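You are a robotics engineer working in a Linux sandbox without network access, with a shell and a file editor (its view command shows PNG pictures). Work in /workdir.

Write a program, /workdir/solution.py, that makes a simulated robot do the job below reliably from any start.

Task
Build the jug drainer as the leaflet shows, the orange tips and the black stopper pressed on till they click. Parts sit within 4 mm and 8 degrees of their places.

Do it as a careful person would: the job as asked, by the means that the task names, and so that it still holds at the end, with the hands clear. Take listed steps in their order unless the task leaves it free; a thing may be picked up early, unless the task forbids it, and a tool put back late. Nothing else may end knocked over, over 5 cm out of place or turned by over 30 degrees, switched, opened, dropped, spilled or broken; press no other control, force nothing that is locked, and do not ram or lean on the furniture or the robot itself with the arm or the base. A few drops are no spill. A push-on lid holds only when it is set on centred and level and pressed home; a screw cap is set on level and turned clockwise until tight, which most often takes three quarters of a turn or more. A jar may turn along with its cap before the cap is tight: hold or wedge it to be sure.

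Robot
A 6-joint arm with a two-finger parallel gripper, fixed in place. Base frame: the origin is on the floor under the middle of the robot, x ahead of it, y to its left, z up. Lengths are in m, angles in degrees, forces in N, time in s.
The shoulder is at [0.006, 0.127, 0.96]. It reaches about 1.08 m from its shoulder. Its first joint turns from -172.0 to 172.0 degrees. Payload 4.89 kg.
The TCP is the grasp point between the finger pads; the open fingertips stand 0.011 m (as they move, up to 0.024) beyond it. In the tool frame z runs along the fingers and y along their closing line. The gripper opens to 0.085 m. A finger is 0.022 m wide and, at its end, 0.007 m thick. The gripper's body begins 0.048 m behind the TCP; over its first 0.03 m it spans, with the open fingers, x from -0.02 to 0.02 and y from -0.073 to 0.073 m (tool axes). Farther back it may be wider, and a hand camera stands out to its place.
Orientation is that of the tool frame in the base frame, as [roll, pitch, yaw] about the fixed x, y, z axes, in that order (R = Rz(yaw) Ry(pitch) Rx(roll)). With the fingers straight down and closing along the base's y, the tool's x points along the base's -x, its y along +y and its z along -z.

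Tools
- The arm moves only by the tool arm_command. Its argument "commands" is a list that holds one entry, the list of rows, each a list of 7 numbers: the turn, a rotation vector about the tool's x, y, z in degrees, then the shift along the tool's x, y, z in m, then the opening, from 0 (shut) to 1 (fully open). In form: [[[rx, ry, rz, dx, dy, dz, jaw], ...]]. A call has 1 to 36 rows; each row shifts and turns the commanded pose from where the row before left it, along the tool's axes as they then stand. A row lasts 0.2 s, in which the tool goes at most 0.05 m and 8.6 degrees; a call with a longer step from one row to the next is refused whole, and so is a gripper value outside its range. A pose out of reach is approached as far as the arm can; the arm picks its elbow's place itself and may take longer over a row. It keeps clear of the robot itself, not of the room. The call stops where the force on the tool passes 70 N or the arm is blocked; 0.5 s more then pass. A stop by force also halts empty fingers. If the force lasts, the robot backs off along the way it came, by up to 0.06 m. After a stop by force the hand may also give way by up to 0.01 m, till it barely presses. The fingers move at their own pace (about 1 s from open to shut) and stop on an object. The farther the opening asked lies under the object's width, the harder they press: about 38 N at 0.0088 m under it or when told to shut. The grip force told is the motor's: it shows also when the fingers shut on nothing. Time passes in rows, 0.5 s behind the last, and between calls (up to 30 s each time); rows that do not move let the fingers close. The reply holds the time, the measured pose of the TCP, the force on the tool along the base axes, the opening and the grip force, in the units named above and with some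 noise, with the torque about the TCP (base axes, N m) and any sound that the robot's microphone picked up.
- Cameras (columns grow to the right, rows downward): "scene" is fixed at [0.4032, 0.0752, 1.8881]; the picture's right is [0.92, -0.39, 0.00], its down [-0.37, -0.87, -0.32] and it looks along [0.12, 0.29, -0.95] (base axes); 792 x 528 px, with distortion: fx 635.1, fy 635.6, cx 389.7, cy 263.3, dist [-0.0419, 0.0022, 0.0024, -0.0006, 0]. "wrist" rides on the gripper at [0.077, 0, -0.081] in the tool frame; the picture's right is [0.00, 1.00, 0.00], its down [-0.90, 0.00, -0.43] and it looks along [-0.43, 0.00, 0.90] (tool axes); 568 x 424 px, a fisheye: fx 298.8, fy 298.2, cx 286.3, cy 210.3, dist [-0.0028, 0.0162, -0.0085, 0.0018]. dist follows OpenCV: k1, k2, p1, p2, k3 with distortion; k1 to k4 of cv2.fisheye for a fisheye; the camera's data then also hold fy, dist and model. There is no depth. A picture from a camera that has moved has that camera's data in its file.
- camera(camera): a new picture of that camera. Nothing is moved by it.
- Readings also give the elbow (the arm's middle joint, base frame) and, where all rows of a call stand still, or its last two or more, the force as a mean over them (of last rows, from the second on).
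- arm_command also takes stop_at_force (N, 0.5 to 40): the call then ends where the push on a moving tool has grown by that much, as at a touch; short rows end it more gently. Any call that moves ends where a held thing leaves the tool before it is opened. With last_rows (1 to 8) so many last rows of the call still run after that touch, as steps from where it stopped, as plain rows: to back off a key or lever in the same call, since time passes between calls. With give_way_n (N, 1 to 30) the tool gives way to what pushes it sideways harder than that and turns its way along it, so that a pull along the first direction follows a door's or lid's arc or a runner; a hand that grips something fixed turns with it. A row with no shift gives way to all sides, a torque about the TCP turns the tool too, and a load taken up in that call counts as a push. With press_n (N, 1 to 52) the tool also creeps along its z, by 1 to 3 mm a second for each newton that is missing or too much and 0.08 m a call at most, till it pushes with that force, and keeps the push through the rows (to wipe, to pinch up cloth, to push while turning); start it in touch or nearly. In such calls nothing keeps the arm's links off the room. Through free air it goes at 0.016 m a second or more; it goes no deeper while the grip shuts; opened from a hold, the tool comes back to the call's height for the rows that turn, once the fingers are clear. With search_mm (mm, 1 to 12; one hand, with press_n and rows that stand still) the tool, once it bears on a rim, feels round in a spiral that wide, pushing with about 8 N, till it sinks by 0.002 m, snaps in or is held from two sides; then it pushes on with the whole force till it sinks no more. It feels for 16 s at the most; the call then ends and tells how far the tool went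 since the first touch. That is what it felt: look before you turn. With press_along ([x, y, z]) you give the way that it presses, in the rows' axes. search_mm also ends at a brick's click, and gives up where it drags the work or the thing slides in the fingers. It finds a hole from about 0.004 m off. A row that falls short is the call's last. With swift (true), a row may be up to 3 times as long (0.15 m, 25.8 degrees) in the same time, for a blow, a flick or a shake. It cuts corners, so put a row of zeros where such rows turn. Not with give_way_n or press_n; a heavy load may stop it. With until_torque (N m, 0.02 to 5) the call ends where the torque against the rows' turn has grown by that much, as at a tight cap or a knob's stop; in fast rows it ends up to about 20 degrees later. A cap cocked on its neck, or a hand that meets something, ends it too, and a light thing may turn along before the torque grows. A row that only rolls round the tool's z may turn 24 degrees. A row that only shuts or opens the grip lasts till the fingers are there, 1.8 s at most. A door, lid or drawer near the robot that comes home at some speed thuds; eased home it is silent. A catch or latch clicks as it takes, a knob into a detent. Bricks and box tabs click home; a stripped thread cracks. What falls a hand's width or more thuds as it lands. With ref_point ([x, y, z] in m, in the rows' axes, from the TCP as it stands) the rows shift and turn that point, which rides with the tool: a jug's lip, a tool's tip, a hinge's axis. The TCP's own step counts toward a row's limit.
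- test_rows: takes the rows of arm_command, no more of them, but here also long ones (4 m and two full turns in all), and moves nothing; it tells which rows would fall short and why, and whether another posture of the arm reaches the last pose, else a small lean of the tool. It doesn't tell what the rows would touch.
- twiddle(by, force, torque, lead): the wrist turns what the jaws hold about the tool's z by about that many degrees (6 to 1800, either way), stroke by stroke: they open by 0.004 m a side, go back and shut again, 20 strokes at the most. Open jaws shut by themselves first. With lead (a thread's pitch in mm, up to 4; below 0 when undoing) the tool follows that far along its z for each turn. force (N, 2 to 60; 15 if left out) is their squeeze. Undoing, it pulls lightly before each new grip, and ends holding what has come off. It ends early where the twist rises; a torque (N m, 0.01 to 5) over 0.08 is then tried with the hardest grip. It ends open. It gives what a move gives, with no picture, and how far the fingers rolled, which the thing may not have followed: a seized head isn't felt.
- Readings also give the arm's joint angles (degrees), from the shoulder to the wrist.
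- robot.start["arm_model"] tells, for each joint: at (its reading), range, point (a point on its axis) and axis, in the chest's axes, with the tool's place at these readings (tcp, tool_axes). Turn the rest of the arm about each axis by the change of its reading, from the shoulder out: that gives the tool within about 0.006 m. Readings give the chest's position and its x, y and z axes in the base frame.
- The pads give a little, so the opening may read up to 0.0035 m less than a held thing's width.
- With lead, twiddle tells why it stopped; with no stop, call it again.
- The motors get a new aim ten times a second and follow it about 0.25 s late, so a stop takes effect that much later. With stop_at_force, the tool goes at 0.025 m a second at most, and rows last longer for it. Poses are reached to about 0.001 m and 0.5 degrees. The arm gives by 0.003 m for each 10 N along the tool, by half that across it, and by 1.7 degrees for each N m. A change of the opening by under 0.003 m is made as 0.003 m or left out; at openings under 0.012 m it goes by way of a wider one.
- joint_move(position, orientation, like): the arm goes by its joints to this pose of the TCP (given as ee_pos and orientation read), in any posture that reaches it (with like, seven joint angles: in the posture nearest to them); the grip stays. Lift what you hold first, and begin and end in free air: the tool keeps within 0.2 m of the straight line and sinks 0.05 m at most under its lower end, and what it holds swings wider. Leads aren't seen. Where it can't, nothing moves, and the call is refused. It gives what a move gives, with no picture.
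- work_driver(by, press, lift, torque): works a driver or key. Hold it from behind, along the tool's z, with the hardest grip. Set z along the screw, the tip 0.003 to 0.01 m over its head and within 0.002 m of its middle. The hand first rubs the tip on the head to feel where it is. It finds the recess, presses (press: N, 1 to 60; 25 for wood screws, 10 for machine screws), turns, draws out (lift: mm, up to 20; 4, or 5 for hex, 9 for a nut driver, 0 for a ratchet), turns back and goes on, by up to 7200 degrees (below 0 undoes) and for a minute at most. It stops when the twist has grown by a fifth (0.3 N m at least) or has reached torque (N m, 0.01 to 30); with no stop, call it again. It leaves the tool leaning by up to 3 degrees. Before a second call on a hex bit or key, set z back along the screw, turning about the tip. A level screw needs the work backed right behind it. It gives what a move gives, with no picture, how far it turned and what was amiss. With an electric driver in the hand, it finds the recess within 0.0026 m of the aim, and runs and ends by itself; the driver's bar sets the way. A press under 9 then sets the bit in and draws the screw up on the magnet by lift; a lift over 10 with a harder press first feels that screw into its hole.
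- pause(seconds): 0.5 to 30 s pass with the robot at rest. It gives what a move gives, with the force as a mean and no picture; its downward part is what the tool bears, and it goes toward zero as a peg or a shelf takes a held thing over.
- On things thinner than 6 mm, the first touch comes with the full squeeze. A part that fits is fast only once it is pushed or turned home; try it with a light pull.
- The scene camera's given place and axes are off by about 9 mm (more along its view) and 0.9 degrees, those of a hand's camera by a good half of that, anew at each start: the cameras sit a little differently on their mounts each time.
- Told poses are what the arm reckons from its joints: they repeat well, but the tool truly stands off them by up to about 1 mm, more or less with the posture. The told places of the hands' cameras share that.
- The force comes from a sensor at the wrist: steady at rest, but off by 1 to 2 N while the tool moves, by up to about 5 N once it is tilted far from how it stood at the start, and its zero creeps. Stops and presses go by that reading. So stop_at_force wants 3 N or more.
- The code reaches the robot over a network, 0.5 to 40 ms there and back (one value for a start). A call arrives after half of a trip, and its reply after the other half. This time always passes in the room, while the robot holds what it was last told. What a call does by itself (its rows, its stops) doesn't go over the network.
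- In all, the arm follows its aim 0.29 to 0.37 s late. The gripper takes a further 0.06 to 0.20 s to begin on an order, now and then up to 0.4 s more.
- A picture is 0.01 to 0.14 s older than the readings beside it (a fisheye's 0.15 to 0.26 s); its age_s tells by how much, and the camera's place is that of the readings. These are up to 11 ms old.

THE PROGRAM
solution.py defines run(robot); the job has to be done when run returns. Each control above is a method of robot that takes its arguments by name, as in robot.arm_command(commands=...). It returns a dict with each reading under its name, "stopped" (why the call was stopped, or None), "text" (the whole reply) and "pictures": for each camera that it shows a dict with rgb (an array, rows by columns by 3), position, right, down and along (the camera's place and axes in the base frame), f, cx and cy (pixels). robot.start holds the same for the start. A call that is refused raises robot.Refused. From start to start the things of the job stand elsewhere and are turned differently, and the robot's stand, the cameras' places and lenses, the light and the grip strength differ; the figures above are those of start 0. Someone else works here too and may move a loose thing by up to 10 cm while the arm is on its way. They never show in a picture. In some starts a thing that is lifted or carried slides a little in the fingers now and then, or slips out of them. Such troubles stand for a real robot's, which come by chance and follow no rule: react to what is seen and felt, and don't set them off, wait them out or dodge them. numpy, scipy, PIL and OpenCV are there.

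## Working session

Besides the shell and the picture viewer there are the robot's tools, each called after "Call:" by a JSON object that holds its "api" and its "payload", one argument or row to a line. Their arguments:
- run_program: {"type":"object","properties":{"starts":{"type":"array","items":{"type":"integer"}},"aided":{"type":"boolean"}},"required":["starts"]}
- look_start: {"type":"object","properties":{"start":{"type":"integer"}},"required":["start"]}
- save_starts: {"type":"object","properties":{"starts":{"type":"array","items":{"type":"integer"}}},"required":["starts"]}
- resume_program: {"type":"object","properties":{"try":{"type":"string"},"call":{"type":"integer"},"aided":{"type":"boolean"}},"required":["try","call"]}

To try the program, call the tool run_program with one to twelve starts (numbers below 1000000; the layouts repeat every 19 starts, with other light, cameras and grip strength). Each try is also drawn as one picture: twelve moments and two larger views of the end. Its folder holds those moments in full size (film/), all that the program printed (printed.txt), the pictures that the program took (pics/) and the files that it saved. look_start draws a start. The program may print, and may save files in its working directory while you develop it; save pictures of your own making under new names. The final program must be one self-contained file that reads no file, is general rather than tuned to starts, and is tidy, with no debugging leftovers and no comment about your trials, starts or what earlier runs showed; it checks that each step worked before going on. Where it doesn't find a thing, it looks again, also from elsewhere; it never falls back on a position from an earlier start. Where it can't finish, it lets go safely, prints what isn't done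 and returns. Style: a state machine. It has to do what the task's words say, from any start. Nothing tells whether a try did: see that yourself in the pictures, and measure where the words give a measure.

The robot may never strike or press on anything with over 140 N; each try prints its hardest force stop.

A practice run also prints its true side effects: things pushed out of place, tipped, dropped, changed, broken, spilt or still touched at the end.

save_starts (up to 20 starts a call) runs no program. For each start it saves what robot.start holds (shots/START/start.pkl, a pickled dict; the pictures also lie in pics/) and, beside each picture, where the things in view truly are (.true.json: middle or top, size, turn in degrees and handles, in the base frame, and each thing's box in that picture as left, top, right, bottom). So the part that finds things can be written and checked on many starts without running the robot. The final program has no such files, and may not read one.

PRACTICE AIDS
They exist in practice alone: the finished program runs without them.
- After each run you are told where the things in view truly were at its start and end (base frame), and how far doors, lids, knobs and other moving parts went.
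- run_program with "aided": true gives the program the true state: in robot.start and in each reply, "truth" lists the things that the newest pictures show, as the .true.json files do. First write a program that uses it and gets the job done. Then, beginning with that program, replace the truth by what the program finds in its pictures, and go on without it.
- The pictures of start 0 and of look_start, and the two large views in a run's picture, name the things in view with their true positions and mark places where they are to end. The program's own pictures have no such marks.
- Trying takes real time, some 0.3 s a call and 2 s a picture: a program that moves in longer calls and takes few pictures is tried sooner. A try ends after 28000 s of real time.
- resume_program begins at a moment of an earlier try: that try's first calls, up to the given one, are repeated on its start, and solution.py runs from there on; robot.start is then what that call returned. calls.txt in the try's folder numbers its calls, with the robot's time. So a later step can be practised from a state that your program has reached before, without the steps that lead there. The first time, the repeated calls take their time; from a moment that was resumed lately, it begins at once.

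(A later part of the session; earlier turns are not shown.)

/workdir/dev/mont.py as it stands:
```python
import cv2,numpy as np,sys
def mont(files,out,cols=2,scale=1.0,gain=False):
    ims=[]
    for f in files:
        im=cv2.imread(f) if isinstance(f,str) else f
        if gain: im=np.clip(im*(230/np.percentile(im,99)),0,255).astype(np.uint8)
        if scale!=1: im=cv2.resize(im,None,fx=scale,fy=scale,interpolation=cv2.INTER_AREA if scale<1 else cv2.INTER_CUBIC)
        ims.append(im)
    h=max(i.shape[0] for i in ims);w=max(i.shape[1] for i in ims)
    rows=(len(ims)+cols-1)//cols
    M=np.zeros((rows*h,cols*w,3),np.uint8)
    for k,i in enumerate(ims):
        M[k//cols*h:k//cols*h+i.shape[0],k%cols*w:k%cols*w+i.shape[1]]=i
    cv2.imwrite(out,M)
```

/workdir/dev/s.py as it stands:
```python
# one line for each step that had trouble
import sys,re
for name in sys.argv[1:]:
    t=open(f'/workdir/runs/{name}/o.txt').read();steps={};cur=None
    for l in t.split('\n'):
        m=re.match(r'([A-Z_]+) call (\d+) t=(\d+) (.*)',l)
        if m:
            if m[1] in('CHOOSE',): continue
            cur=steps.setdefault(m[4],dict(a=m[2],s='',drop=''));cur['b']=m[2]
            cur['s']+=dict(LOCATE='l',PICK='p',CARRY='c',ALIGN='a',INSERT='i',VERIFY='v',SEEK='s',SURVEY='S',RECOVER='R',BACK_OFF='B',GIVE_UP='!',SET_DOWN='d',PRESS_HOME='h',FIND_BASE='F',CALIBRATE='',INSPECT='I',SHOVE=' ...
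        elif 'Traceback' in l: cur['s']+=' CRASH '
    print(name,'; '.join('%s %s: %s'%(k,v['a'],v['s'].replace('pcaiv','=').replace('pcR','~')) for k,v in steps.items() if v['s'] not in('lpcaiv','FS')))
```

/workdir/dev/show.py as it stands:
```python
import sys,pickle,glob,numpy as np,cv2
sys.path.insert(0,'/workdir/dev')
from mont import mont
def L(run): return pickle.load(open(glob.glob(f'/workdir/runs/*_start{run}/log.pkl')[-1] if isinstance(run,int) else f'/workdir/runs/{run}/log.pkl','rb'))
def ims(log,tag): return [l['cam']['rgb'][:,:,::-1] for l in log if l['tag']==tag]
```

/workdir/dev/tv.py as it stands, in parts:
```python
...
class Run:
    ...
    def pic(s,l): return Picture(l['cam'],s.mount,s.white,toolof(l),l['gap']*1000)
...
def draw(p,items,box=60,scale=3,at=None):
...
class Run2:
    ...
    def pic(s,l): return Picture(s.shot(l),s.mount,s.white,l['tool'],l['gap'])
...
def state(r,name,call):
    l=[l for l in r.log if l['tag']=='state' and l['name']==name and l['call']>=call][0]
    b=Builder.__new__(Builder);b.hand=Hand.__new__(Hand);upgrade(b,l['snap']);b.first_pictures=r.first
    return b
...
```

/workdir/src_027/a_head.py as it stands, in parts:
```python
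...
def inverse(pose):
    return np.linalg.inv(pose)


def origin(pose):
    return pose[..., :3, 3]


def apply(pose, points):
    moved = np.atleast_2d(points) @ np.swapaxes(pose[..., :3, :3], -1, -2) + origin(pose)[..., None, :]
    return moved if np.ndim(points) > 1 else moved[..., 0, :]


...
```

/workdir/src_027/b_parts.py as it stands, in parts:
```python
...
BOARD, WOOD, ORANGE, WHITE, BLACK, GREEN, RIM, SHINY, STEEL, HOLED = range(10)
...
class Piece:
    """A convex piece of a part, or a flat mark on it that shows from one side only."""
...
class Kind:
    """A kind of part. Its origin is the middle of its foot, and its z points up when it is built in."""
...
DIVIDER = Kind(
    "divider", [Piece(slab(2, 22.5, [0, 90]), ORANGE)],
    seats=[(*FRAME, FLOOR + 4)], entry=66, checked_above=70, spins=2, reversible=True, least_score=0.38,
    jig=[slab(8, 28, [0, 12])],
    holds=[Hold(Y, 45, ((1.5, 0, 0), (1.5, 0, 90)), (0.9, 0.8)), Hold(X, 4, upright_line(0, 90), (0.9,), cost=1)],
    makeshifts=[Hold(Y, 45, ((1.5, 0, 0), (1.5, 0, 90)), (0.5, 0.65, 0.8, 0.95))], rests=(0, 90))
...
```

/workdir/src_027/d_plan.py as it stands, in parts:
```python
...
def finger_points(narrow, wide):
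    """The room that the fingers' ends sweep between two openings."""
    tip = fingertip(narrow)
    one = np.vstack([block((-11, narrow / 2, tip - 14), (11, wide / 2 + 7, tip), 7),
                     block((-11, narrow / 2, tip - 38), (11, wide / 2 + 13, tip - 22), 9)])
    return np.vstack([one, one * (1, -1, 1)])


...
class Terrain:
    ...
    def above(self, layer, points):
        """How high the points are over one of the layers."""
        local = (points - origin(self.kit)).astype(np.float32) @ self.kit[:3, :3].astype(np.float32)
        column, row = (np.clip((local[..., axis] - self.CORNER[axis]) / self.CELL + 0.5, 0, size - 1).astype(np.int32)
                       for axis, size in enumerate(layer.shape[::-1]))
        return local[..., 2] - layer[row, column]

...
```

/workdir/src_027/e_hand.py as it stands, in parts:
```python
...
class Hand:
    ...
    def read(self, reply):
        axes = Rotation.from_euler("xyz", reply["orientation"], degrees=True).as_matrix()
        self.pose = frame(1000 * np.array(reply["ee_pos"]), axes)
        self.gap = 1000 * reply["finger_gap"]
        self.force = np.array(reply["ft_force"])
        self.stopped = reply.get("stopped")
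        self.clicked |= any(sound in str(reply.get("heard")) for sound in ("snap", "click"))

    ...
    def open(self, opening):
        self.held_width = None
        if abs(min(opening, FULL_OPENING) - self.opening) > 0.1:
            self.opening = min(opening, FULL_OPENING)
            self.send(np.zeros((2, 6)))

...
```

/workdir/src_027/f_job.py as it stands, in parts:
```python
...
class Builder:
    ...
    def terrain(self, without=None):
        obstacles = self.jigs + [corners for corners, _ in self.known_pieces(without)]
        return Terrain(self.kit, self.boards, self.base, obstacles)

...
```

```bash
cd /workdir; export OMP_NUM_THREADS=1 OPENBLAS_NUM_THREADS=1; cat > dev/t70.py <<'E'
exec(open('/workdir/dev/tv.py').read())
r=Run2('027_start91')
b=state(r,'pick',853)
J=Kind('j',[Piece(b.jigs[-1],WOOD)])
print([ (apply(inverse(b.kit),j).mean(0)) for j in b.jigs])
ls=[l for l in r.log if l['tag']=='locate' and 847<l['call']<=853][:3]
rows=[]
ims=[]
for l in ls:
    p=r.pic(l)
    im=draw(p,[(DIVIDER,b.part.pose),(J,np.eye(4))],box=100,scale=3)
    ims.append(im)
rows.append(np.hstack(ims))
ls=[l for l in r.log if l['tag']=='locate' and 760<l['call']<=766][:3]
b0=state(r,'pick',766)
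rows.append(np.hstack([draw(r.pic(l),[(DIVIDER,b0.part.pose),(J,np.eye(4))],box=100,scale=3) for l in ls]))
cv2.imwrite('/workdir/view/a.png',np.vstack(rows))
for c in (853,873,893):
    b=state(r,'pick',c); b2=state(r,'inspect',c+1)
    pl=b2.plan; T=pl.start@pl.grip
    print(c,'tool in kit',apply(inverse(b.kit),origin(T)),'z',origin(T)[2], 'dir',(inverse(b.kit)@T)[:3,2],(inverse(b.kit)@T)[:3,1])
    f=apply(T,finger_points(45,58)); t=b.terrain(without=b.part)
    print(t.above(t.heights,f).min(), apply(inverse(b.kit),f)[:,2].min())
    print(apply(inverse(b.kit),apply(b.part.pose,DIVIDER.corners))[:8])
print([apply(inverse(b.kit),c) for c in b.boards])
print(apply(inverse(b.kit),b.jigs[-1])[:8])
E
python3 dev/t70.py
```

```text
[array([-451.7 ,  129.35,   21.5 ]), array([-280.73,  114.49,   21.5 ]), array([-366.06,  121.69,   21.5 ]), array([238.51, -38.31,  16.5 ]), array([234.17, -90.13,  16.5 ]), array([358.73, -48.05,  16.5 ]), array([353.89, -99.82,  16.5 ]), array([297.72, -44.15,  16.5 ]), array([293.02, -95.93,  16.5 ]), array([346.98,  34.23,  15.  ])]
853 tool in kit [356.19  35.38  34.07] z 744.8292429409887 dir [-0.06  0.31 -0.95] [-0.98 -0.17  0.  ]
0.76531696 9.765316901106644
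[[363.65 122.14  -2.04]
 [378.99  35.29  15.94]
 [319.33 114.34  -1.87]
 [334.67  27.5   16.11]
 [363.53 122.92   1.88]
 [378.86  36.08  19.86]
 [319.21 115.13   2.05]
 [334.54  28.29  20.03]]
873 tool in kit [358.68  33.31  36.61] z 747.374359319868 dir [-0.15  0.63 -0.76] [-0.98 -0.18  0.05]
1.9395266 10.939526936418247
[[363.69 121.17  -2.29]
 [380.22  34.81  16.89]
 [319.46 113.25   0.15]
 [335.99  26.88  19.33]
 [363.75 122.05   1.61]
 [380.28  35.68  20.79]
 [319.52 114.13   4.06]
 [336.05  27.76  23.23]]
893 tool in kit [359.12  30.74  35.87] z 746.6301727539459 dir [-0.15  0.63 -0.76] [ 0.98  0.17 -0.05]
1.2702694 10.270269712112167
[[363.89 121.14  -2.35]
 [380.28  34.75  16.83]
 [319.65 113.27  -0.01]
 [336.03  26.88  19.18]
 [363.94 122.02   1.55]
 [380.33  35.63  20.73]
 [319.7  114.15   3.89]
 [336.08  27.76  23.08]]
[array([[ 203.38, -110.45,    9.  ],
       [ 460.1 , -131.84,    9.  ],
       [ 476.34,   63.06,    9.  ],
       [ 219.62,   84.45,    9.  ]]), array([[-507.41,  -41.08,    9.  ],
       [-250.71,  -60.1 ,    9.  ],
       [-236.07,  137.6 ,    9.  ],
       [-492.77,  156.61,    9.  ]])]
[[357.99  61.18   9.  ]
 [357.99  61.18  21.  ]
 [351.88   5.52   9.  ]
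 [351.88   5.52  21.  ]
 [342.08  62.93   9.  ]
 [342.08  62.93  21.  ]
 [335.97   7.27   9.  ]
 [335.97   7.27  21.  ]]
```

View /workdir/view/a.png

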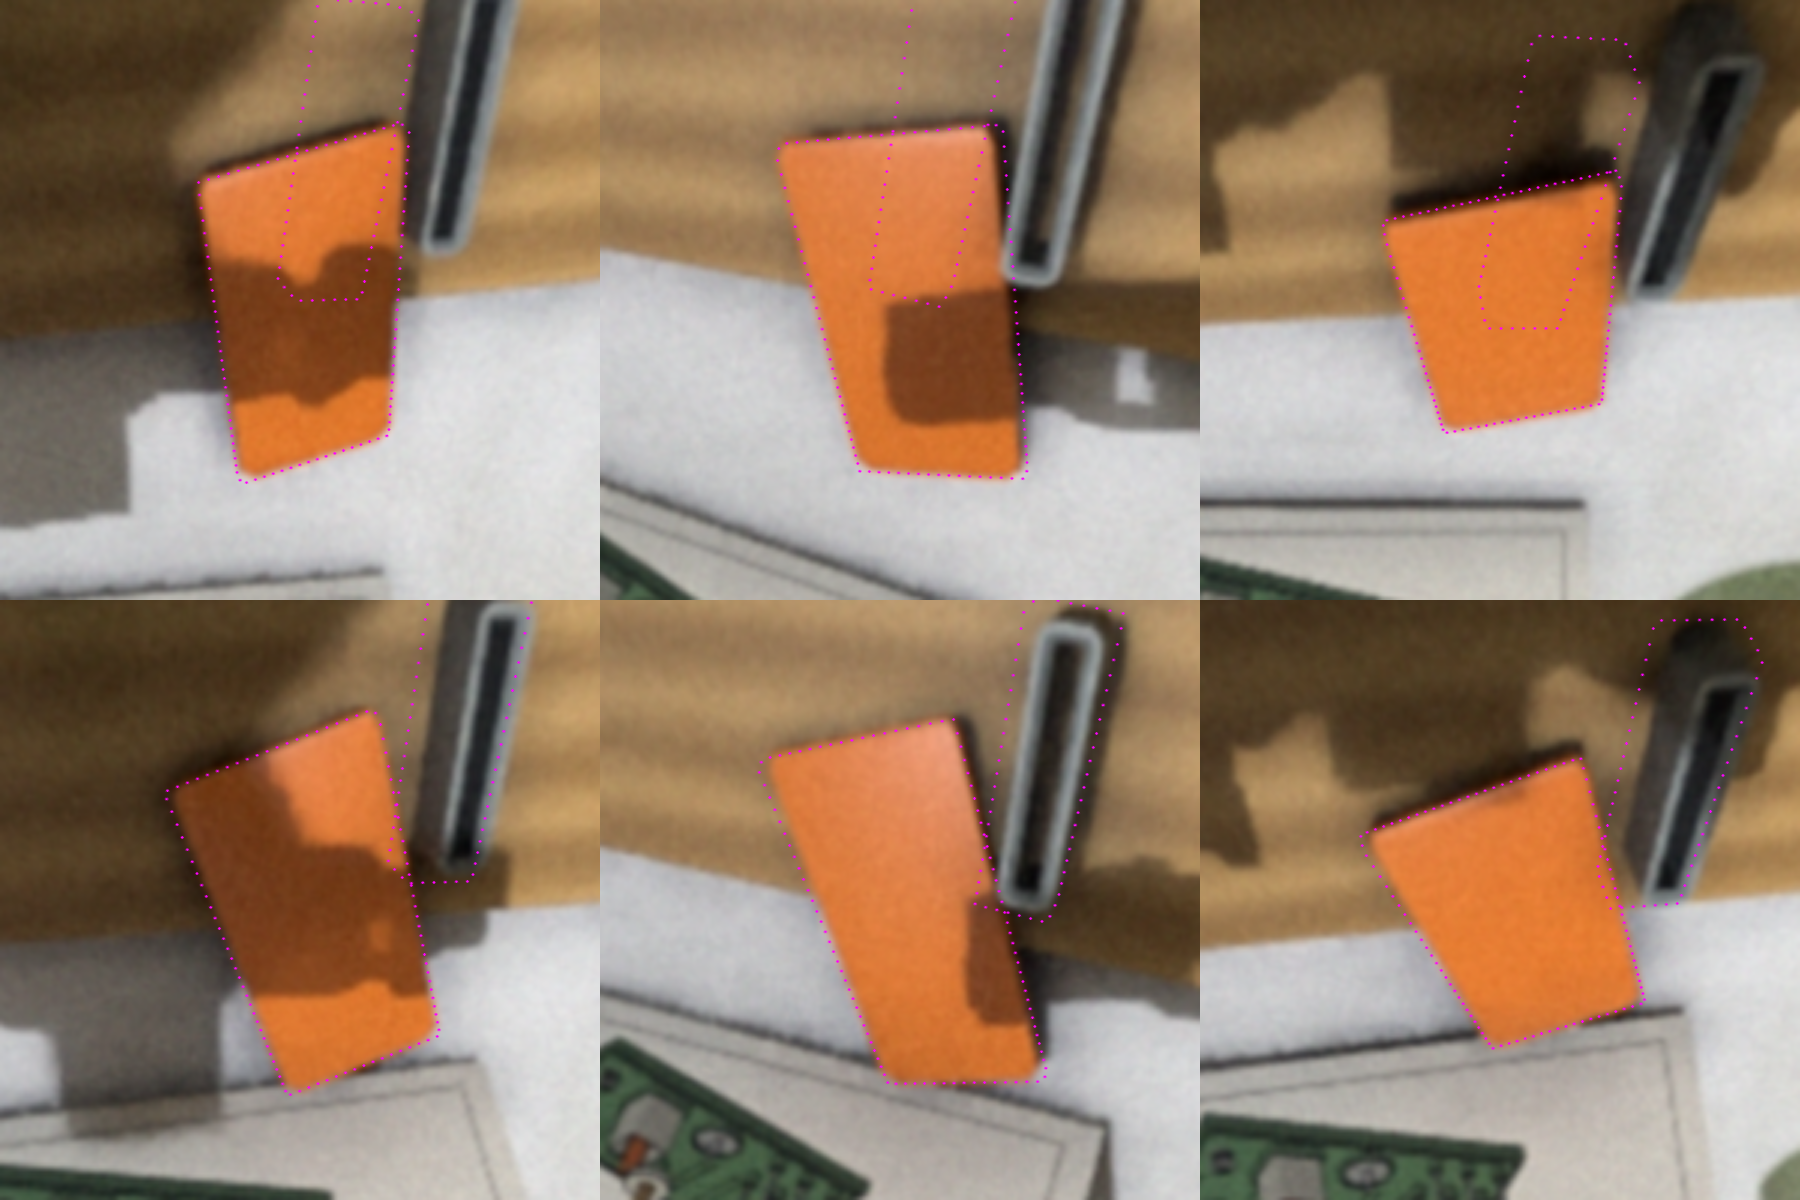

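```bash
cd /workdir; grep -n -B8 -A4 "EXC Blocked" runs/027_start92/o.txt | cut -c1-260 | head -80; echo ------; grep -B6 -A2 "EXC Blocked" runs/025_start80/o.txt | cut -c1-260| head -30;  echo ------; grep -B6 -A2 "EXC Blocked" runs/023_start67/o.txt | cut -c1-260| head -40; ls runs/027_start92; head -5 runs/027_start92/calls.txt
```

```text
218-PICK call 378 t=699 orange tip 0
219-   plan cost 8.1 final True w 24 lean 15->15 gap 20.5 [-6.6 -0.  31.9]
220-CARRY call 385 t=719 orange tip 0
221-ALIGN call 388 t=725 orange tip 0
222-   slip [ 0.2 -0.   0.4] [-0.   0.9  0. ] goal z 903.3
223-INSERT call 390 t=727 orange tip 0
224-   > 391 {'stop_at_force': 5} {'stopped': "stopped in row 8: the force on the tool changed by as much as was asked; the commanded pose now lies on the row's line, as far along as the tool got"} [-0.3, -0.1, -0.4] z 910.3
225-   > 392 {'press_n': 30, 'press_along': [0.24699901272274288, -0.0033824961342093507, 0.9690098278314273]} {'heard': 'snap'} [-1.2, -0.4, 29.2] z 903.4
226:   EXC Blocked err [610.  524.  947.8] self.release()
227-BACK_OFF call 395 t=736 orange tip 0
228-INSPECT call 396 t=739 orange tip 0
229-CHOOSE call 408 t=757 orange tip 0
230-LOCATE call 408 t=757 post 0
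------
   [-381.5   76.4   82.3] tilt 0  seat None
PICK call 75 t=148 post 1
   plan cost 0.4 final True w 16 lean 15->15 gap 15.6 [ -1.6   0.  117.7]
CARRY call 82 t=164 post 1
   EXC Slipped err [562.8 410.8 894.7] self.carry_to(shift((self.kind.entry - self.kind.let_go + 20) * Z) @ s
RECOVER call 84 t=170 post 1
   EXC Blocked err [563.4 410.9 942.9] self.hand.rise(50)
BACK_OFF call 87 t=175 post 1
INSPECT call 88 t=178 post 1
------
   [-213.7  161.     7. ] tilt 88 ERR [ 0.8 -0.2  1.9] true tilt 89 seat None
CHOOSE call 426 t=779 hoop 0
LOCATE call 426 t=779 hoop 0
   [-214.2  163.     4.6] tilt 89 ERR [ 1.9  1.6 -0.5] true tilt 89 seat None
PICK call 432 t=789 hoop 0
   > 436 {'stop_at_force': 12} {'stopped': "stopped in row 4: the force on the tool changed by as much as was asked; the commanded pose now lies on the row's line, as far along as the tool got"} [-0.2, 0.5, 1.8] z 819.8
   EXC Blocked err [474.5 630.8 819.8] hand.travel(shift(55 * Z) @ plan.start @ plan.grip, self.terrain(), ma
BACK_OFF call 436 t=799 hoop 0
INSPECT call 437 t=801 hoop 0
--
   lag [ 2.3 -1.3 -0.3] 40.0
CHOOSE call 444 t=810 hoop 0
LOCATE call 444 t=810 hoop 0
   [-214.1  163.5    4.6] tilt 89 ERR [ 2.2  1.9 -0.5] true tilt 89 seat None
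PICK call 451 t=822 hoop 0
   > 455 {'stop_at_force': 12} {'stopped': "stopped in row 4: the force on the tool changed by as much as was asked; the commanded pose now lies on the row's line, as far along as the tool got"} [-0.3, 0.5, 1.7] z 819.4
   EXC Blocked err [474.9 630.5 819.4] hand.travel(shift(55 * Z) @ plan.start @ plan.grip, self.terrain(), ma
BACK_OFF call 455 t=832 hoop 0
INSPECT call 456 t=834 hoop 0
--
   lag [ 1.4 -0.6 -3. ] 40.0
CHOOSE call 463 t=844 hoop 0
LOCATE call 463 t=844 hoop 0
   [-214.3  163.1    4.6] tilt 89 ERR [ 1.8  1.8 -0.5] true tilt 89 seat None
PICK call 470 t=855 hoop 0
   > 474 {'stop_at_force': 12} {'stopped': "stopped in row 4: the force on the tool changed by as much as was asked; the commanded pose now lies on the row's line, as far along as the tool got"} [-0.6, 0.5, 1.2] z 818.0
   EXC Blocked err [474.7 630.7 818. ] hand.travel(shift(55 * Z) @ plan.start @ plan.grip, self.terrain(), ma
BACK_OFF call 474 t=866 hoop 0
INSPECT call 475 t=868 hoop 0
--
SEEK call 928 t=1756 divider 0
   [375.3 -53.7  19.1] tilt 90 ERR [0.5 0.2 1. ] true tilt 90 seat None
CHOOSE call 936 t=1768 divider 0
LOCATE call 936 t=1768 divider 0
   [375.5 -53.3  18.9] tilt 88 ERR [0.8 0.4 0.8] true tilt 90 seat None
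PICK call 942 t=1776 divider 0
   EXC Blocked err [736.4  67.4 798.4] self.release()
BACK_OFF call 950 t=1796 divider 0
INSPECT call 951 t=1798 divider 0
calls.txt
film
film.png
log.pkl
o.txt
pics
printed.txt
solution.py
1 1.7 s arm_command
2 1.7 s camera
3 1.9 s camera
4 6.8 s arm_command
5 6.8 s camera
```

```bash
cd /workdir; export OMP_NUM_THREADS=1 OPENBLAS_NUM_THREADS=1; for r in $(ls runs | grep -E "^02[0-7]_"); do python3 dev/v.py $r 0 5000 2>/dev/null | grep -E "PICK[0-9]+ (F|take False|>)" | grep -v "CARRY\|SET_D" | sed "s/^/$r /" | sed -E 's/\|LOCAT[0-9]+//' | cut -c1-200; done | head -90
```

```text
020_start47 drain disc 0:  [404.4 157.1 20.8] tilt 101 ERR [-36.7 208.3 9.3]/ 0 |PICK418 F z 799.3 c16.2F w 48 lean 29->31 gap 61.2 [-14.5 0. -9.2]
020_start47 drain disc 0:  [403.6 156.3 25.3] tilt 99 ERR [-37.8 208.4 13.7]/ 0 |PICK439 F z 796.0 c17.3F w 48 lean 32->14 gap 61.2 [-15.5 0. -4.4]
020_start47 drain disc 0:  [397.4 145.8 28.4] tilt 116 ERR [-49.6 205.2 16.9]/ 0 |PICK462 F z 780.6 c7.0F w 11 lean 41->45 gap 23.7 [-19.1 0. 22.7]
020_start47 drain disc 0:  [398.1 157.3 29.9] tilt 25 ERR [-41. 212.9 18.3]/ 0 |PICK486 F z 806.2 c3.6T w 11 lean 33->53 gap 23.7 [-15.7 0. 29.7]
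020_start47 drain disc 0:  [407.3 172.6 20.2] tilt 16 ERR [-23.7 217.3 8.6]/ 0 |PICK515 F z 800.3 c5.6T w 11 lean 36->53 gap 23.7 [-15.7 0. 29.7]
020_start47 drain disc 0:  [403.6 183.4 12.8] tilt 132 ERR [-18.8 227.7 1.2]/ 0 |PICK580 > 583 {12} F [-1.5, 2.6, -0.2] z 844.2 EXC Blocked err [899.8 431.8 844.2] hand.travel(shift(55 * Z) @ plan.sta
020_start47 drain disc 0:  [406.8 182.4 12.8] tilt 132 ERR [-17.2 224.6 1.2]/ 0 |PICK643 F z 794.2 c14.2F w 48 lean 59->45 gap 61.2 [-19.1 0. 7.1]
020_start49 drain disc 0:  [-277. 47.8 21.8] tilt 132 ERR [-555.7 621.6 8.4]/ 0 |PICK564 > 570 {} {'the held thing left the tool'} [-0.8, 1.4, 1.5] z 765.4 c15.1F w 48 lean 23->4 gap 61.2 [-15.7 0. -1
020_start49 drain disc 0:  [-303.7 71.2 21.8] tilt 132 ERR [-556.8 657.1 8.4]/ 0 |PICK682 F z 766.1 c13.1F w 11 lean 50->53 gap 18.4 [-24.1 0. 20.8]
020_start49 drain disc 0:  [-303.1 69.9 21.8] tilt 132 ERR [-557.4 655.7 8.4]/ 0 |PICK703 F z 762.8 c14.4F w 48 lean 12->12 gap 55.2 [-8.1 0. -2.7]
020_start49 drain disc 0:  [-298. 76.7 21.8] tilt 132 ERR [-548.9 656.7 8.4]/ 0 |PICK748 F z 746.8 c15.1F w 48 lean 30->27 gap 61.2 [-4.7 0. 0.8]
020_start49 drain disc 0:  [-290.7 87.1 18.7] tilt 121 ERR [-536.3 658.3 5.3]/ 0 |PICK772 F z 770.0 c13.4F w 11 lean 41->53 gap 18.4 [-24.1 0. 20.8]
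020_start49 drain disc 0:  [-290.3 86.9 20. ] tilt 120 ERR [-536.1 657.9 6.7]/ 0 |PICK794 F z 771.4 c13.9F w 11 lean 41->53 gap 24.4 [-22.6 0. 20.6]
020_start49 drain disc 0:  [-290.5 87. 19.8] tilt 120 ERR [-536.2 658.2 6.5]/ 0 |PICK817 > 824 {} {'the held thing left the tool'} [0.5, 2.1, 1.6] z 750.8 c14.6F w 48 lean 27->24 gap 61.6 [-18.2 0. -0
020_start50 hoop 0:  [590. -44. 4.6] tilt 88 ERR [-2.9 -2.9 2. ]/ 88 |PICK482 > 489 {} {'the held thing left the tool'} [-1.9, 1.1, -0.7] z 756.5 EXC Slipped err [949.7 65.9 756.5] hand.rise(20, 10) |
020_start52 drain disc 0:  [13.7 -52.3 42.8] tilt 4 ERR [-0. 0.5 2.9]/ 0 |PICK578 > 585 {} {'the held thing left the tool'} [0.4, -0.2, -0.2] z 793.5 EXC Slipped err [438.3 410.8 793.5] hand.rise(20, 
020_start52 divider 0:  [48.9 -163.1 2. ] tilt 89 ERR [-0.3 0.4 1.1]/ 90 |PICK751 > 757 {} {'thud'} [0.4, -0.2, 0.4] z 735.1 c12.3F w 45 lean 3->0 gap 58.0 [-21.8 0. 72. ]
020_start52 hoop 0:  [504.7 217.3 61.5] tilt 15 ERR [596.6 -246.1 -2.4]/ 0 |PICK1078 F z 850.5 c7.1T w 58 lean 26->15 gap 71.2 [0.4 0. 72.3]
020_start52 hoop 0:  [498.9 223.6 60.4] tilt 8 ERR [597.3 -237.6 -3.5]/ 0 |PICK1101 F z 822.5 c6.9T w 58 lean 22->15 gap 71.6 [0.4 0. 63.8]
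020_start52 hoop 0:  [554.2 241.7 45.5] tilt 1 ERR [648.1 -265.8 -18.4]/ 0 |PICK1146 > 1149 {12} F [0.2, -1.4, 0.9] z 885.8 EXC Blocked err [1017.6 211.4 885.8] hand.travel(shift(55 * Z) @ plan.start 
020_start52 hoop 0:  [546.1 229.1 45.5] tilt 1 ERR [633.3 -268.5 -18.4]/ 0 |PICK1164 F z 841.4 c7.2T w 12 lean 23->23 gap 25.6 [0. 3. 92.2]
020_start52 hoop 0:  [541.1 221.7 45.5] tilt 1 ERR [624.6 -269.8 -18.4]/ 0 |PICK1187 F z 843.3 c7.1T w 12 lean 22->23 gap 25.2 [0. 2.4 90.8]
020_start52 hoop 0:  [383.6 194.7 45.5] tilt 1 ERR [497.7 -172.7 -18.4]/ 0 |PICK1221 F z 797.3 c5.8T w 58 lean 1->0 gap 71.2 [0. 0. 72.4]
020_start53 hoop 2:  [163. -66. 24.6] tilt 88 ERR [-7.9 4.8 -9.5]/ 137 |PICK429 > 435 {} {'the held thing left the tool'} [1.4, -0.5, 0.5] z 750.9 c6.0T w 58 lean 35->53 gap 71.3 [-13. 0. 81.]
022_start55 collar 0:  [-285.6 -36.7 14. ] tilt 0 ERR [0.3 0.2 1. ]/ 0 |PICK135 F z 746.8 c0.8T w 52 lean 0->0 gap 65.2 [0. 0. 22.6]
023_start63 hoop 1:  [571.9 189.5 52. ] tilt 145 ERR [374.9 -213.1 38.1]/ 90 |PICK560 F z 837.6 c13.7F w 6 lean 42->27 gap 18.8 [1.8 26. -3. ]
023_start63 hoop 1:  [600. 187.1 45.1] tilt 33 ERR [393.5 -234.4 31.2]/ 90 |PICK594 F z 826.4 c4.6T w 58 lean 55->23 gap 71.2 [-2.2 0. 76.4]
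023_start63 hoop 1:  [603.1 188.9 51.6] tilt 28 ERR [396.9 -235.2 37.7]/ 90 |PICK617 F z 817.1 c4.2T w 58 lean 58->30 gap 71.2 [4.4 0. 78.7]
023_start63 hoop 1:  [628.5 194.2 46.5] tilt 30 ERR [418.9 -249. 32.6]/ 90 |PICK663 F z 819.3 c4.6T w 58 lean 60->30 gap 71.2 [-4.4 0. 78.7]
023_start67 hoop 0:  [-214.2 163. 4.6] tilt 89 ERR [1.9 1.6 -0.5]/ 89 |PICK432 > 436 {12} F [-0.2, 0.5, 1.8] z 819.8 EXC Blocked err [474.5 630.8 819.8] hand.travel(shift(55 * Z) @ plan.start @ plan.g
023_start67 hoop 0:  [-214.1 163.5 4.6] tilt 89 ERR [2.2 1.9 -0.5]/ 89 |PICK451 > 455 {12} F [-0.3, 0.5, 1.7] z 819.4 EXC Blocked err [474.9 630.5 819.4] hand.travel(shift(55 * Z) @ plan.start @ plan.
023_start67 hoop 0:  [-214.3 163.1 4.6] tilt 89 ERR [1.8 1.8 -0.5]/ 89 |PICK470 > 474 {12} F [-0.6, 0.5, 1.2] z 818.0 EXC Blocked err [474.7 630.7 818. ] hand.travel(shift(55 * Z) @ plan.start @ plan.
024_start68 collar 0:  [-260.4 -27.8 14. ] tilt 0 ERR [-0.5 -0.7 0.3]/ 0 |PICK129 F z 746.1 c0.8T w 52 lean 0->0 gap 65.2 [0. 0. 22.6]
024_start68 hoop 0:  [410.8 173.3 24. ] tilt 92 ERR [189.4 105. -29.6]/ 0 |PICK503 F z 769.8 c12.7T w 12 lean 41->60 gap 25.2 [0. 17.1 94.9]
024_start70 post 0:  [160.7 186.9 8. ] tilt 89 ERR [-0.3 0.8 -0.8]/ 90 |PICK74 > 77 {12} F [-1.3, 0.5, 0.9] z 903.7 EXC Blocked err [766.8 406.5 903.7] hand.travel(shift(55 * Z) @ plan.start @ plan.gr
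024_start70 post 0:  [160.6 186.8 8. ] tilt 89 ERR [-0.5 0.9 -0.8]/ 90 |PICK95 > 98 {12} F [-1.4, -0.3, -1.0] z 904.1 EXC Blocked err [769.7 396.7 904.1] hand.travel(shift(55 * Z) @ plan.start @ plan.
024_start70 post 0:  [160.5 186.8 8. ] tilt 89 ERR [-0.6 0.9 -0.8]/ 90 |PICK116 > 119 {12} F [-0.5, 0.3, -0.5] z 904.6 EXC Blocked err [758.4 426. 904.6] hand.travel(shift(55 * Z) @ plan.start @ plan.
024_start70 post 0:  [160.7 186.6 8. ] tilt 89 ERR [-0.5 0.6 -0.8]/ 90 |PICK137 > 140 {12} F [-0.1, -0.2, -2.0] z 905.7 EXC Blocked err [762. 415.8 905.7] hand.travel(shift(55 * Z) @ plan.start @ plan
024_start70 post 0:  [160.6 186.8 8. ] tilt 89 ERR [-0.5 0.9 -0.8]/ 90 |PICK158 > 161 {12} F [-1.1, 0.0, -1.1] z 904.6 EXC Blocked err [768.8 399.9 904.6] hand.travel(shift(55 * Z) @ plan.start @ plan
024_start70 post 0:  [160.6 186.8 8. ] tilt 89 ERR [-0.5 0.9 -0.8]/ 90 |PICK179 > 182 {12} F [-0.1, 0.3, -0.7] z 906.3 EXC Blocked err [760.8 419.7 906.3] hand.travel(shift(55 * Z) @ plan.start @ plan
024_start70 post 0:  [160.9 186.9 8. ] tilt 89 ERR [-0.3 0.7 -0.8]/ 90 |PICK200 > 203 {12} F [-0.1, 0.0, 2.2] z 900.6 EXC Blocked err [763.5 413.7 900.6] hand.travel(shift(55 * Z) @ plan.start @ plan.
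024_start70 post 0:  [160.9 186.6 8. ] tilt 89 ERR [-0.4 0.5 -0.8]/ 90 |PICK221 > 224 {12} F [0.2, 1.2, 0.6] z 903.2 EXC Blocked err [765.8 405.7 903.2] hand.travel(shift(55 * Z) @ plan.start @ plan.g
024_start70 post 0:  [160.8 186.7 8. ] tilt 89 ERR [-0.4 0.7 -0.8]/ 90 |PICK242 > 245 {12} F [0.7, -0.7, 1.3] z 902.7 EXC Blocked err [755.7 433. 902.7] hand.travel(shift(55 * Z) @ plan.start @ plan.g
024_start70 post 0:  [160.8 186.9 8. ] tilt 89 ERR [-0.3 0.8 -0.8]/ 90 |PICK263 > 266 {12} F [-1.1, 0.8, -1.9] z 904.2 EXC Blocked err [769.4 397. 904.2] hand.travel(shift(55 * Z) @ plan.start @ plan.
024_start70 post 0:  [160.8 186.7 8. ] tilt 89 ERR [-0.5 0.7 -0.8]/ 90 |PICK284 > 287 {12} F [-0.3, -1.2, 0.4] z 891.2 EXC Blocked err [761.6 401.8 891.2] hand.travel(shift(55 * Z) @ plan.start @ plan
024_start73 hoop 1:  [438.7 158.6 37. ] tilt 105 ERR [514.9 -214.3 -27.2]/ 5 |PICK823 F z 779.2 c15.7F w 12 lean 44->44 gap 25.2 [-3.8 5. 85. ]
024_start73 hoop 1:  [417.9 169.9 4.6] tilt 88 ERR [508.2 -191.6 -59.6]/ 5 |PICK909 F z 781.9 c14.6F w 12 lean 30->30 gap 25.2 [-22.3 12.9 85. ]
025_start76 orange tip 2:  [-421.9 -69.1 18.8] tilt 2 |PICK358 > 365 {} {'the held thing left the tool'} [0.7, 0.3, -1.0] z 766.5 EXC Slipped err [61.9 803.6 766.5] hand.rise(20, 10) |RECOV365 |SEEK36
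026_start82 hoop 1:  [66.4 -63.2 33.7] tilt 95 ERR [1.3 -0.4 3.6]/ 93 |PICK418 > 427 {} {'the held thing left the tool'} [-0.7, 0.7, 0.0] z 786.8 EXC Slipped err [402.1 438.4 786.8] hand.rise(20, 10) 
026_start82 hoop 1:  [68.6 -59.2 32.3] tilt 92 ERR [1.7 -0.1 3.2]/ 90 |PICK444 > 451 {} {'the held thing left the tool'} [-0.2, 0.9, 1.2] z 769.2 c12.1F w 12 lean 2->15 gap 24.8 [-24.9 -14.7 85. ]
026_start86 divider 0:  [367.2 67.2 10.8] tilt 88 ERR [0.2 -0.6 1.1]/ 90 |PICK602 > 608 {} {'the held thing left the tool'} [-0.3, 0.7, 0.3] z 744.6 c11.2F w 45 lean 2->0 gap 58.1 [-20.3 0. 72. ]
027_start89 stopper 0:  [515.3 -71.3 10.4] tilt 179 |PICK618 take False gap 0.0 z 736.7 [-0.2 0. -0.3] c11.9F w 24 lean 1->1 gap 36.7 [0. 0. -6.3]
027_start91 divider 0:  [374.6 75.3 11.4] tilt 84 ERR [0.4 0. 1.1]/ 94 |PICK766 F z 743.5 take False gap 0.0 z 744.4 [0.6 0. 3.1] c9.5T w 45 lean 39->45 gap 52.4 [20.1 0. 99.6]
027_start91 divider 0:  [371.2 78.5 10.2] tilt 88 ERR [0.8 0.7 0. ]/ 90 |PICK789 > 793 {12} F [-1.6, -1.5, 3.5] z 839.3 EXC Blocked err [693.9 335.9 839.3] hand.travel(shift(55 * Z) @ plan.start @ pla
027_start91 divider 0:  [371.4 76.8 11. ] tilt 77 ERR [-0. 0.3 0.7]/ 101 |PICK809 take False gap 0.0 z 754.8 [1.4 -0.1 0.3] c7.9T w 45 lean 17->60 gap 58.1 [23. 0. 93.4]
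027_start91 divider 0:  [370.4 77.9 10.5] tilt 77 ERR [-0.1 -0.2 1.2]/ 101 |PICK831 take False gap 0.0 z 742.2 [0.7 -1.3 8.2] c14.2F w 45 lean 6->6 gap 58.1 [21.6 0. 47.7]
027_start91 divider 0:  [349.1 75.2 9. ] tilt 78 ERR [-0.1 0.5 -0.2]/ 100 |PICK853 F z 754.8 c6.6T w 45 lean 18->60 gap 58.1 [16.5 0. 89.7]
027_start91 divider 0:  [349.9 74.5 10.5] tilt 78 ERR [-0. 0.4 1.2]/ 100 |PICK873 F z 753.4 c7.4T w 45 lean 40->38 gap 58.1 [16.6 0. 91.7]
027_start91 divider 0:  [350. 74.4 10.4] tilt 78 ERR [0. 0.3 1.1]/ 100 |PICK893 F z 755.0 c9.2T w 45 lean 40->38 gap 58.1 [-15.4 0. 94.1]
027_start91 divider 0:  [349.9 74.7 9.9] tilt 78 ERR [0.1 0.6 0.7]/ 100 |PICK914 F z 754.7 c11.1T w 45 lean 18->60 gap 58.1 [-17.4 0. 91.9]
027_start91 divider 0:  [349.8 74.8 9.9] tilt 78 ERR [0.1 0.7 0.6]/ 100 |PICK935 F z 753.7 c12.5T w 45 lean 40->38 gap 58.1 [16.6 0. 91.7]
027_start92 collar 0:  [-275.8 -26. 14. ] tilt 0 ERR [-0.7 0.8 1.8]/ 0 |PICK162 F z 737.7 take False gap 0.0 z 740.8 [-1.4 -2.2 7.2] c0.8T w 52 lean 0->0 gap 65.3 [0. 0. 22.6]
```

```bash
cd /workdir; export OMP_NUM_THREADS=1 OPENBLAS_NUM_THREADS=1; python3 dev/v.py 022_start55 125 175 | cut -c1-330; python3 dev/v.py 024_start68 120 170 | cut -c1-330;  python3 dev/v.py 027_start92 150 200 | cut -c1-330; python3 dev/s.py $(ls runs | grep -E "^02[345]_")
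```

```text
post 2: |VERIF125 [-117.9 45.1 92.7] tilt 1 ERR [0.6 0.1 -1.2]/ 0 seat 2
collar 0: |LOCAT131 [-285.6 -36.7 14. ] tilt 0 ERR [0.3 0.2 1. ]/ 0 |PICK135 F z 746.8 c0.8T w 52 lean 0->0 gap 65.2 [0. 0. 22.6]
collar 0: |INSPE141
collar 0: ok; collar 0: |INSPE175

collar 0: |LOCAT125 [-260.4 -27.8 14. ] tilt 0 ERR [-0.5 -0.7 0.3]/ 0 |PICK129 F z 746.1 c0.8T w 52 lean 0->0 gap 65.2 [0. 0. 22.6]
collar 0: |INSPE135
collar 0: |LOCAT143 [-260.4 -27.8 14. ] tilt 0 ERR [29.5 5.3 0.3]/ 0 |SEEK147 [-276.1 -53.1 13.2] tilt 4 ERR [0.2 -0.1 -0.4]/ 0
collar 0: |LOCAT154 [-276.2 -53.4 14. ] tilt 0 ERR [-0. -0.3 0.3]/ 0 |PICK158 c0.8T w 52 lean 0->0 gap 50.8 [0. -0. 22.3] |CARRY165 |ALIGN170 slip [0.7 0. 0.5] [0.1 -1.1 0. ] goal z 844.2

post 2: |INSPE151
collar 0: |LOCAT158 [-275.8 -26. 14. ] tilt 0 ERR [-0.7 0.8 1.8]/ 0 |PICK162 F z 737.7 take False gap 0.0 z 740.8 [-1.4 -2.2 7.2] c0.8T w 52 lean 0->0 gap 65.3 [0. 0. 22.6]
collar 0: |INSPE171
collar 0: |LOCAT179 [-275.8 -26. 14. ] tilt 0 ERR [-22.7 -28.2 1.8]/ 0 |SEEK183 [-280.2 10.8 16.2] tilt 13 ERR [0.2 1. 4. ]/ 0
collar 0: |LOCAT190 [-279.8 10. 14. ] tilt 0 ERR [-0.1 0.2 1.9]/ 0 |PICK194 F z 737.9 c0.8T w 52 lean 0->0 gap 52.0 [0. 0. 20.2]
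023_start61 post 2 98: l~sl=I; orange tip 0 245: l~slpdl=I; hoop 2 448: l~slpcaiaiaivI; spoon holder 0 584: l~sl=I; divider 0 639: lpcaiaivI
023_start62 collar 0 125: l~sl=I; collar 1 185: l~sl=I; stopper 0 440: l~slh; drain disc 0 479: l~sl=I; divider 0 565: l~slplslslslsSSSlslslsSS!
023_start63 collar 0 127: l~sl=I; hoop 0 333: l~sSlsSl=I; hoop 1 446: l~sSSlsSlslpIlslpIlpIlslslpIlslslpIlslslsls!
023_start64 post 2 98: l~slpdl=I; collar 2 243: l~sl=I; orange tip 0 305: lplsl=I; orange tip 1 356: l~sl=I; divider 0 605: l=I
023_start65 post 1 71: l~sl=I; collar 0 156: l~slvI; collar 1 198: l~slvI; orange tip 0 265: l~slpdlpdl=I; orange tip 2 398: l~sl=I; hoop 1 484: l~sl=I; spoon holder 0 620: l~sl=I; divider 0 680: l=I
023_start66 post 2 98: lpcaiaiv; collar 1 157: l~slpNIlpNIl=I; collar 2 264: l~sl=I; hoop 0 407: l~slpdl=I; hoop 1 487: lpcaRslvI; divider 0 639: lpcaiaivI
023_start67 post 2 98: l~sl=I; hoop 0 331: l~slpcaiaiaiRslslpBIlpBIlpBIlpdIlpcaiaiaiRslvI; hoop 1 586: l~sSl=I; hoop 2 665: SSSSlpdl=I; drain disc 0 832: lplsl=I; divider 0 912: l~slpBIlpIl=I
024_start68 collar 0 125: lpIlsl=I; orange tip 2 305: lpcaihslpNIlpNIl=I; hoop 0 413: l~sSlslslslpIlslslsSlslsSl=I; hoop 2 693: slslslpIlpIlslslslslslpIlplslslslslslpIls!
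024_start69 post 1 73: l~sl=I; collar 0 157: l~sl=I; divider 0 522: l=I
024_start70 post 0 44: l~slpBIlpBIlpBIlpBIlpBIlpBIlpBIlpBIlpBIlpBIlpB!
024_start71 post 1 71: l~slpdlpcaiaivIlpdlpcaiaivIlpdl=I; collar 1 340: l~sl=I; collar 2 402: lpIlsl~sl=I; hoop 2 635: l~sl=I; spoon holder 0 748: l~slpdl=I; divider 0 831: l=I
024_start72 post 0 44: l~slpcaiaivI; collar 1 198: l~sl=I; orange tip 2 346: lpIlsl~sl=I; divider 0 600: l=I
024_start73 post 0 44: lpcaRslvI; hoop 1 342: l=lslpdlpcaiaivIlsSlslslpNIlslpNIlslpNIlslplpNIlslpIlpNIlslslslpIls!; hoop 2 369: l~slpdlpcaiaivIlpcaiaivI
024_start74 divider 0 465: l=I
025_start75 orange tip 1 251: lpcaihslpdlpdl=I; hoop 0 392: l~sl=I; divider 0 590: lpcaiaivI
025_start76 collar 0 125: l~slpl=I; collar 2 213: l~sl~sl=I; orange tip 2 354: lpRsl=I; hoop 2 465: lpcaiaiv; divider 0 581: l=I
025_start77 collar 0 127: l~sl=I; orange tip 1 277: lplsl=I; hoop 2 411: lpcaiaiv; stopper 0 442: lpdl=I; divider 0 545: lpcaiaivI
025_start78 collar 1 151: l~sl=I; hoop 2 387: l~slpNIlpIlpIlpIlslsSsSsSsSsS!
025_start79 divider 0 461: l=I
025_start80 post 1 71: l~BIlslpcaiaivI; collar 0 180: lpIlsl=I; orange tip 2 364: lpcaiaihsl=I; divider 0 612: lpcaiaivI
025_start81 post 2 100: l~sl=I; collar 0 160: l~sl=I; collar 1 216: lpIlsl=I; divider 0 562: l=I
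```

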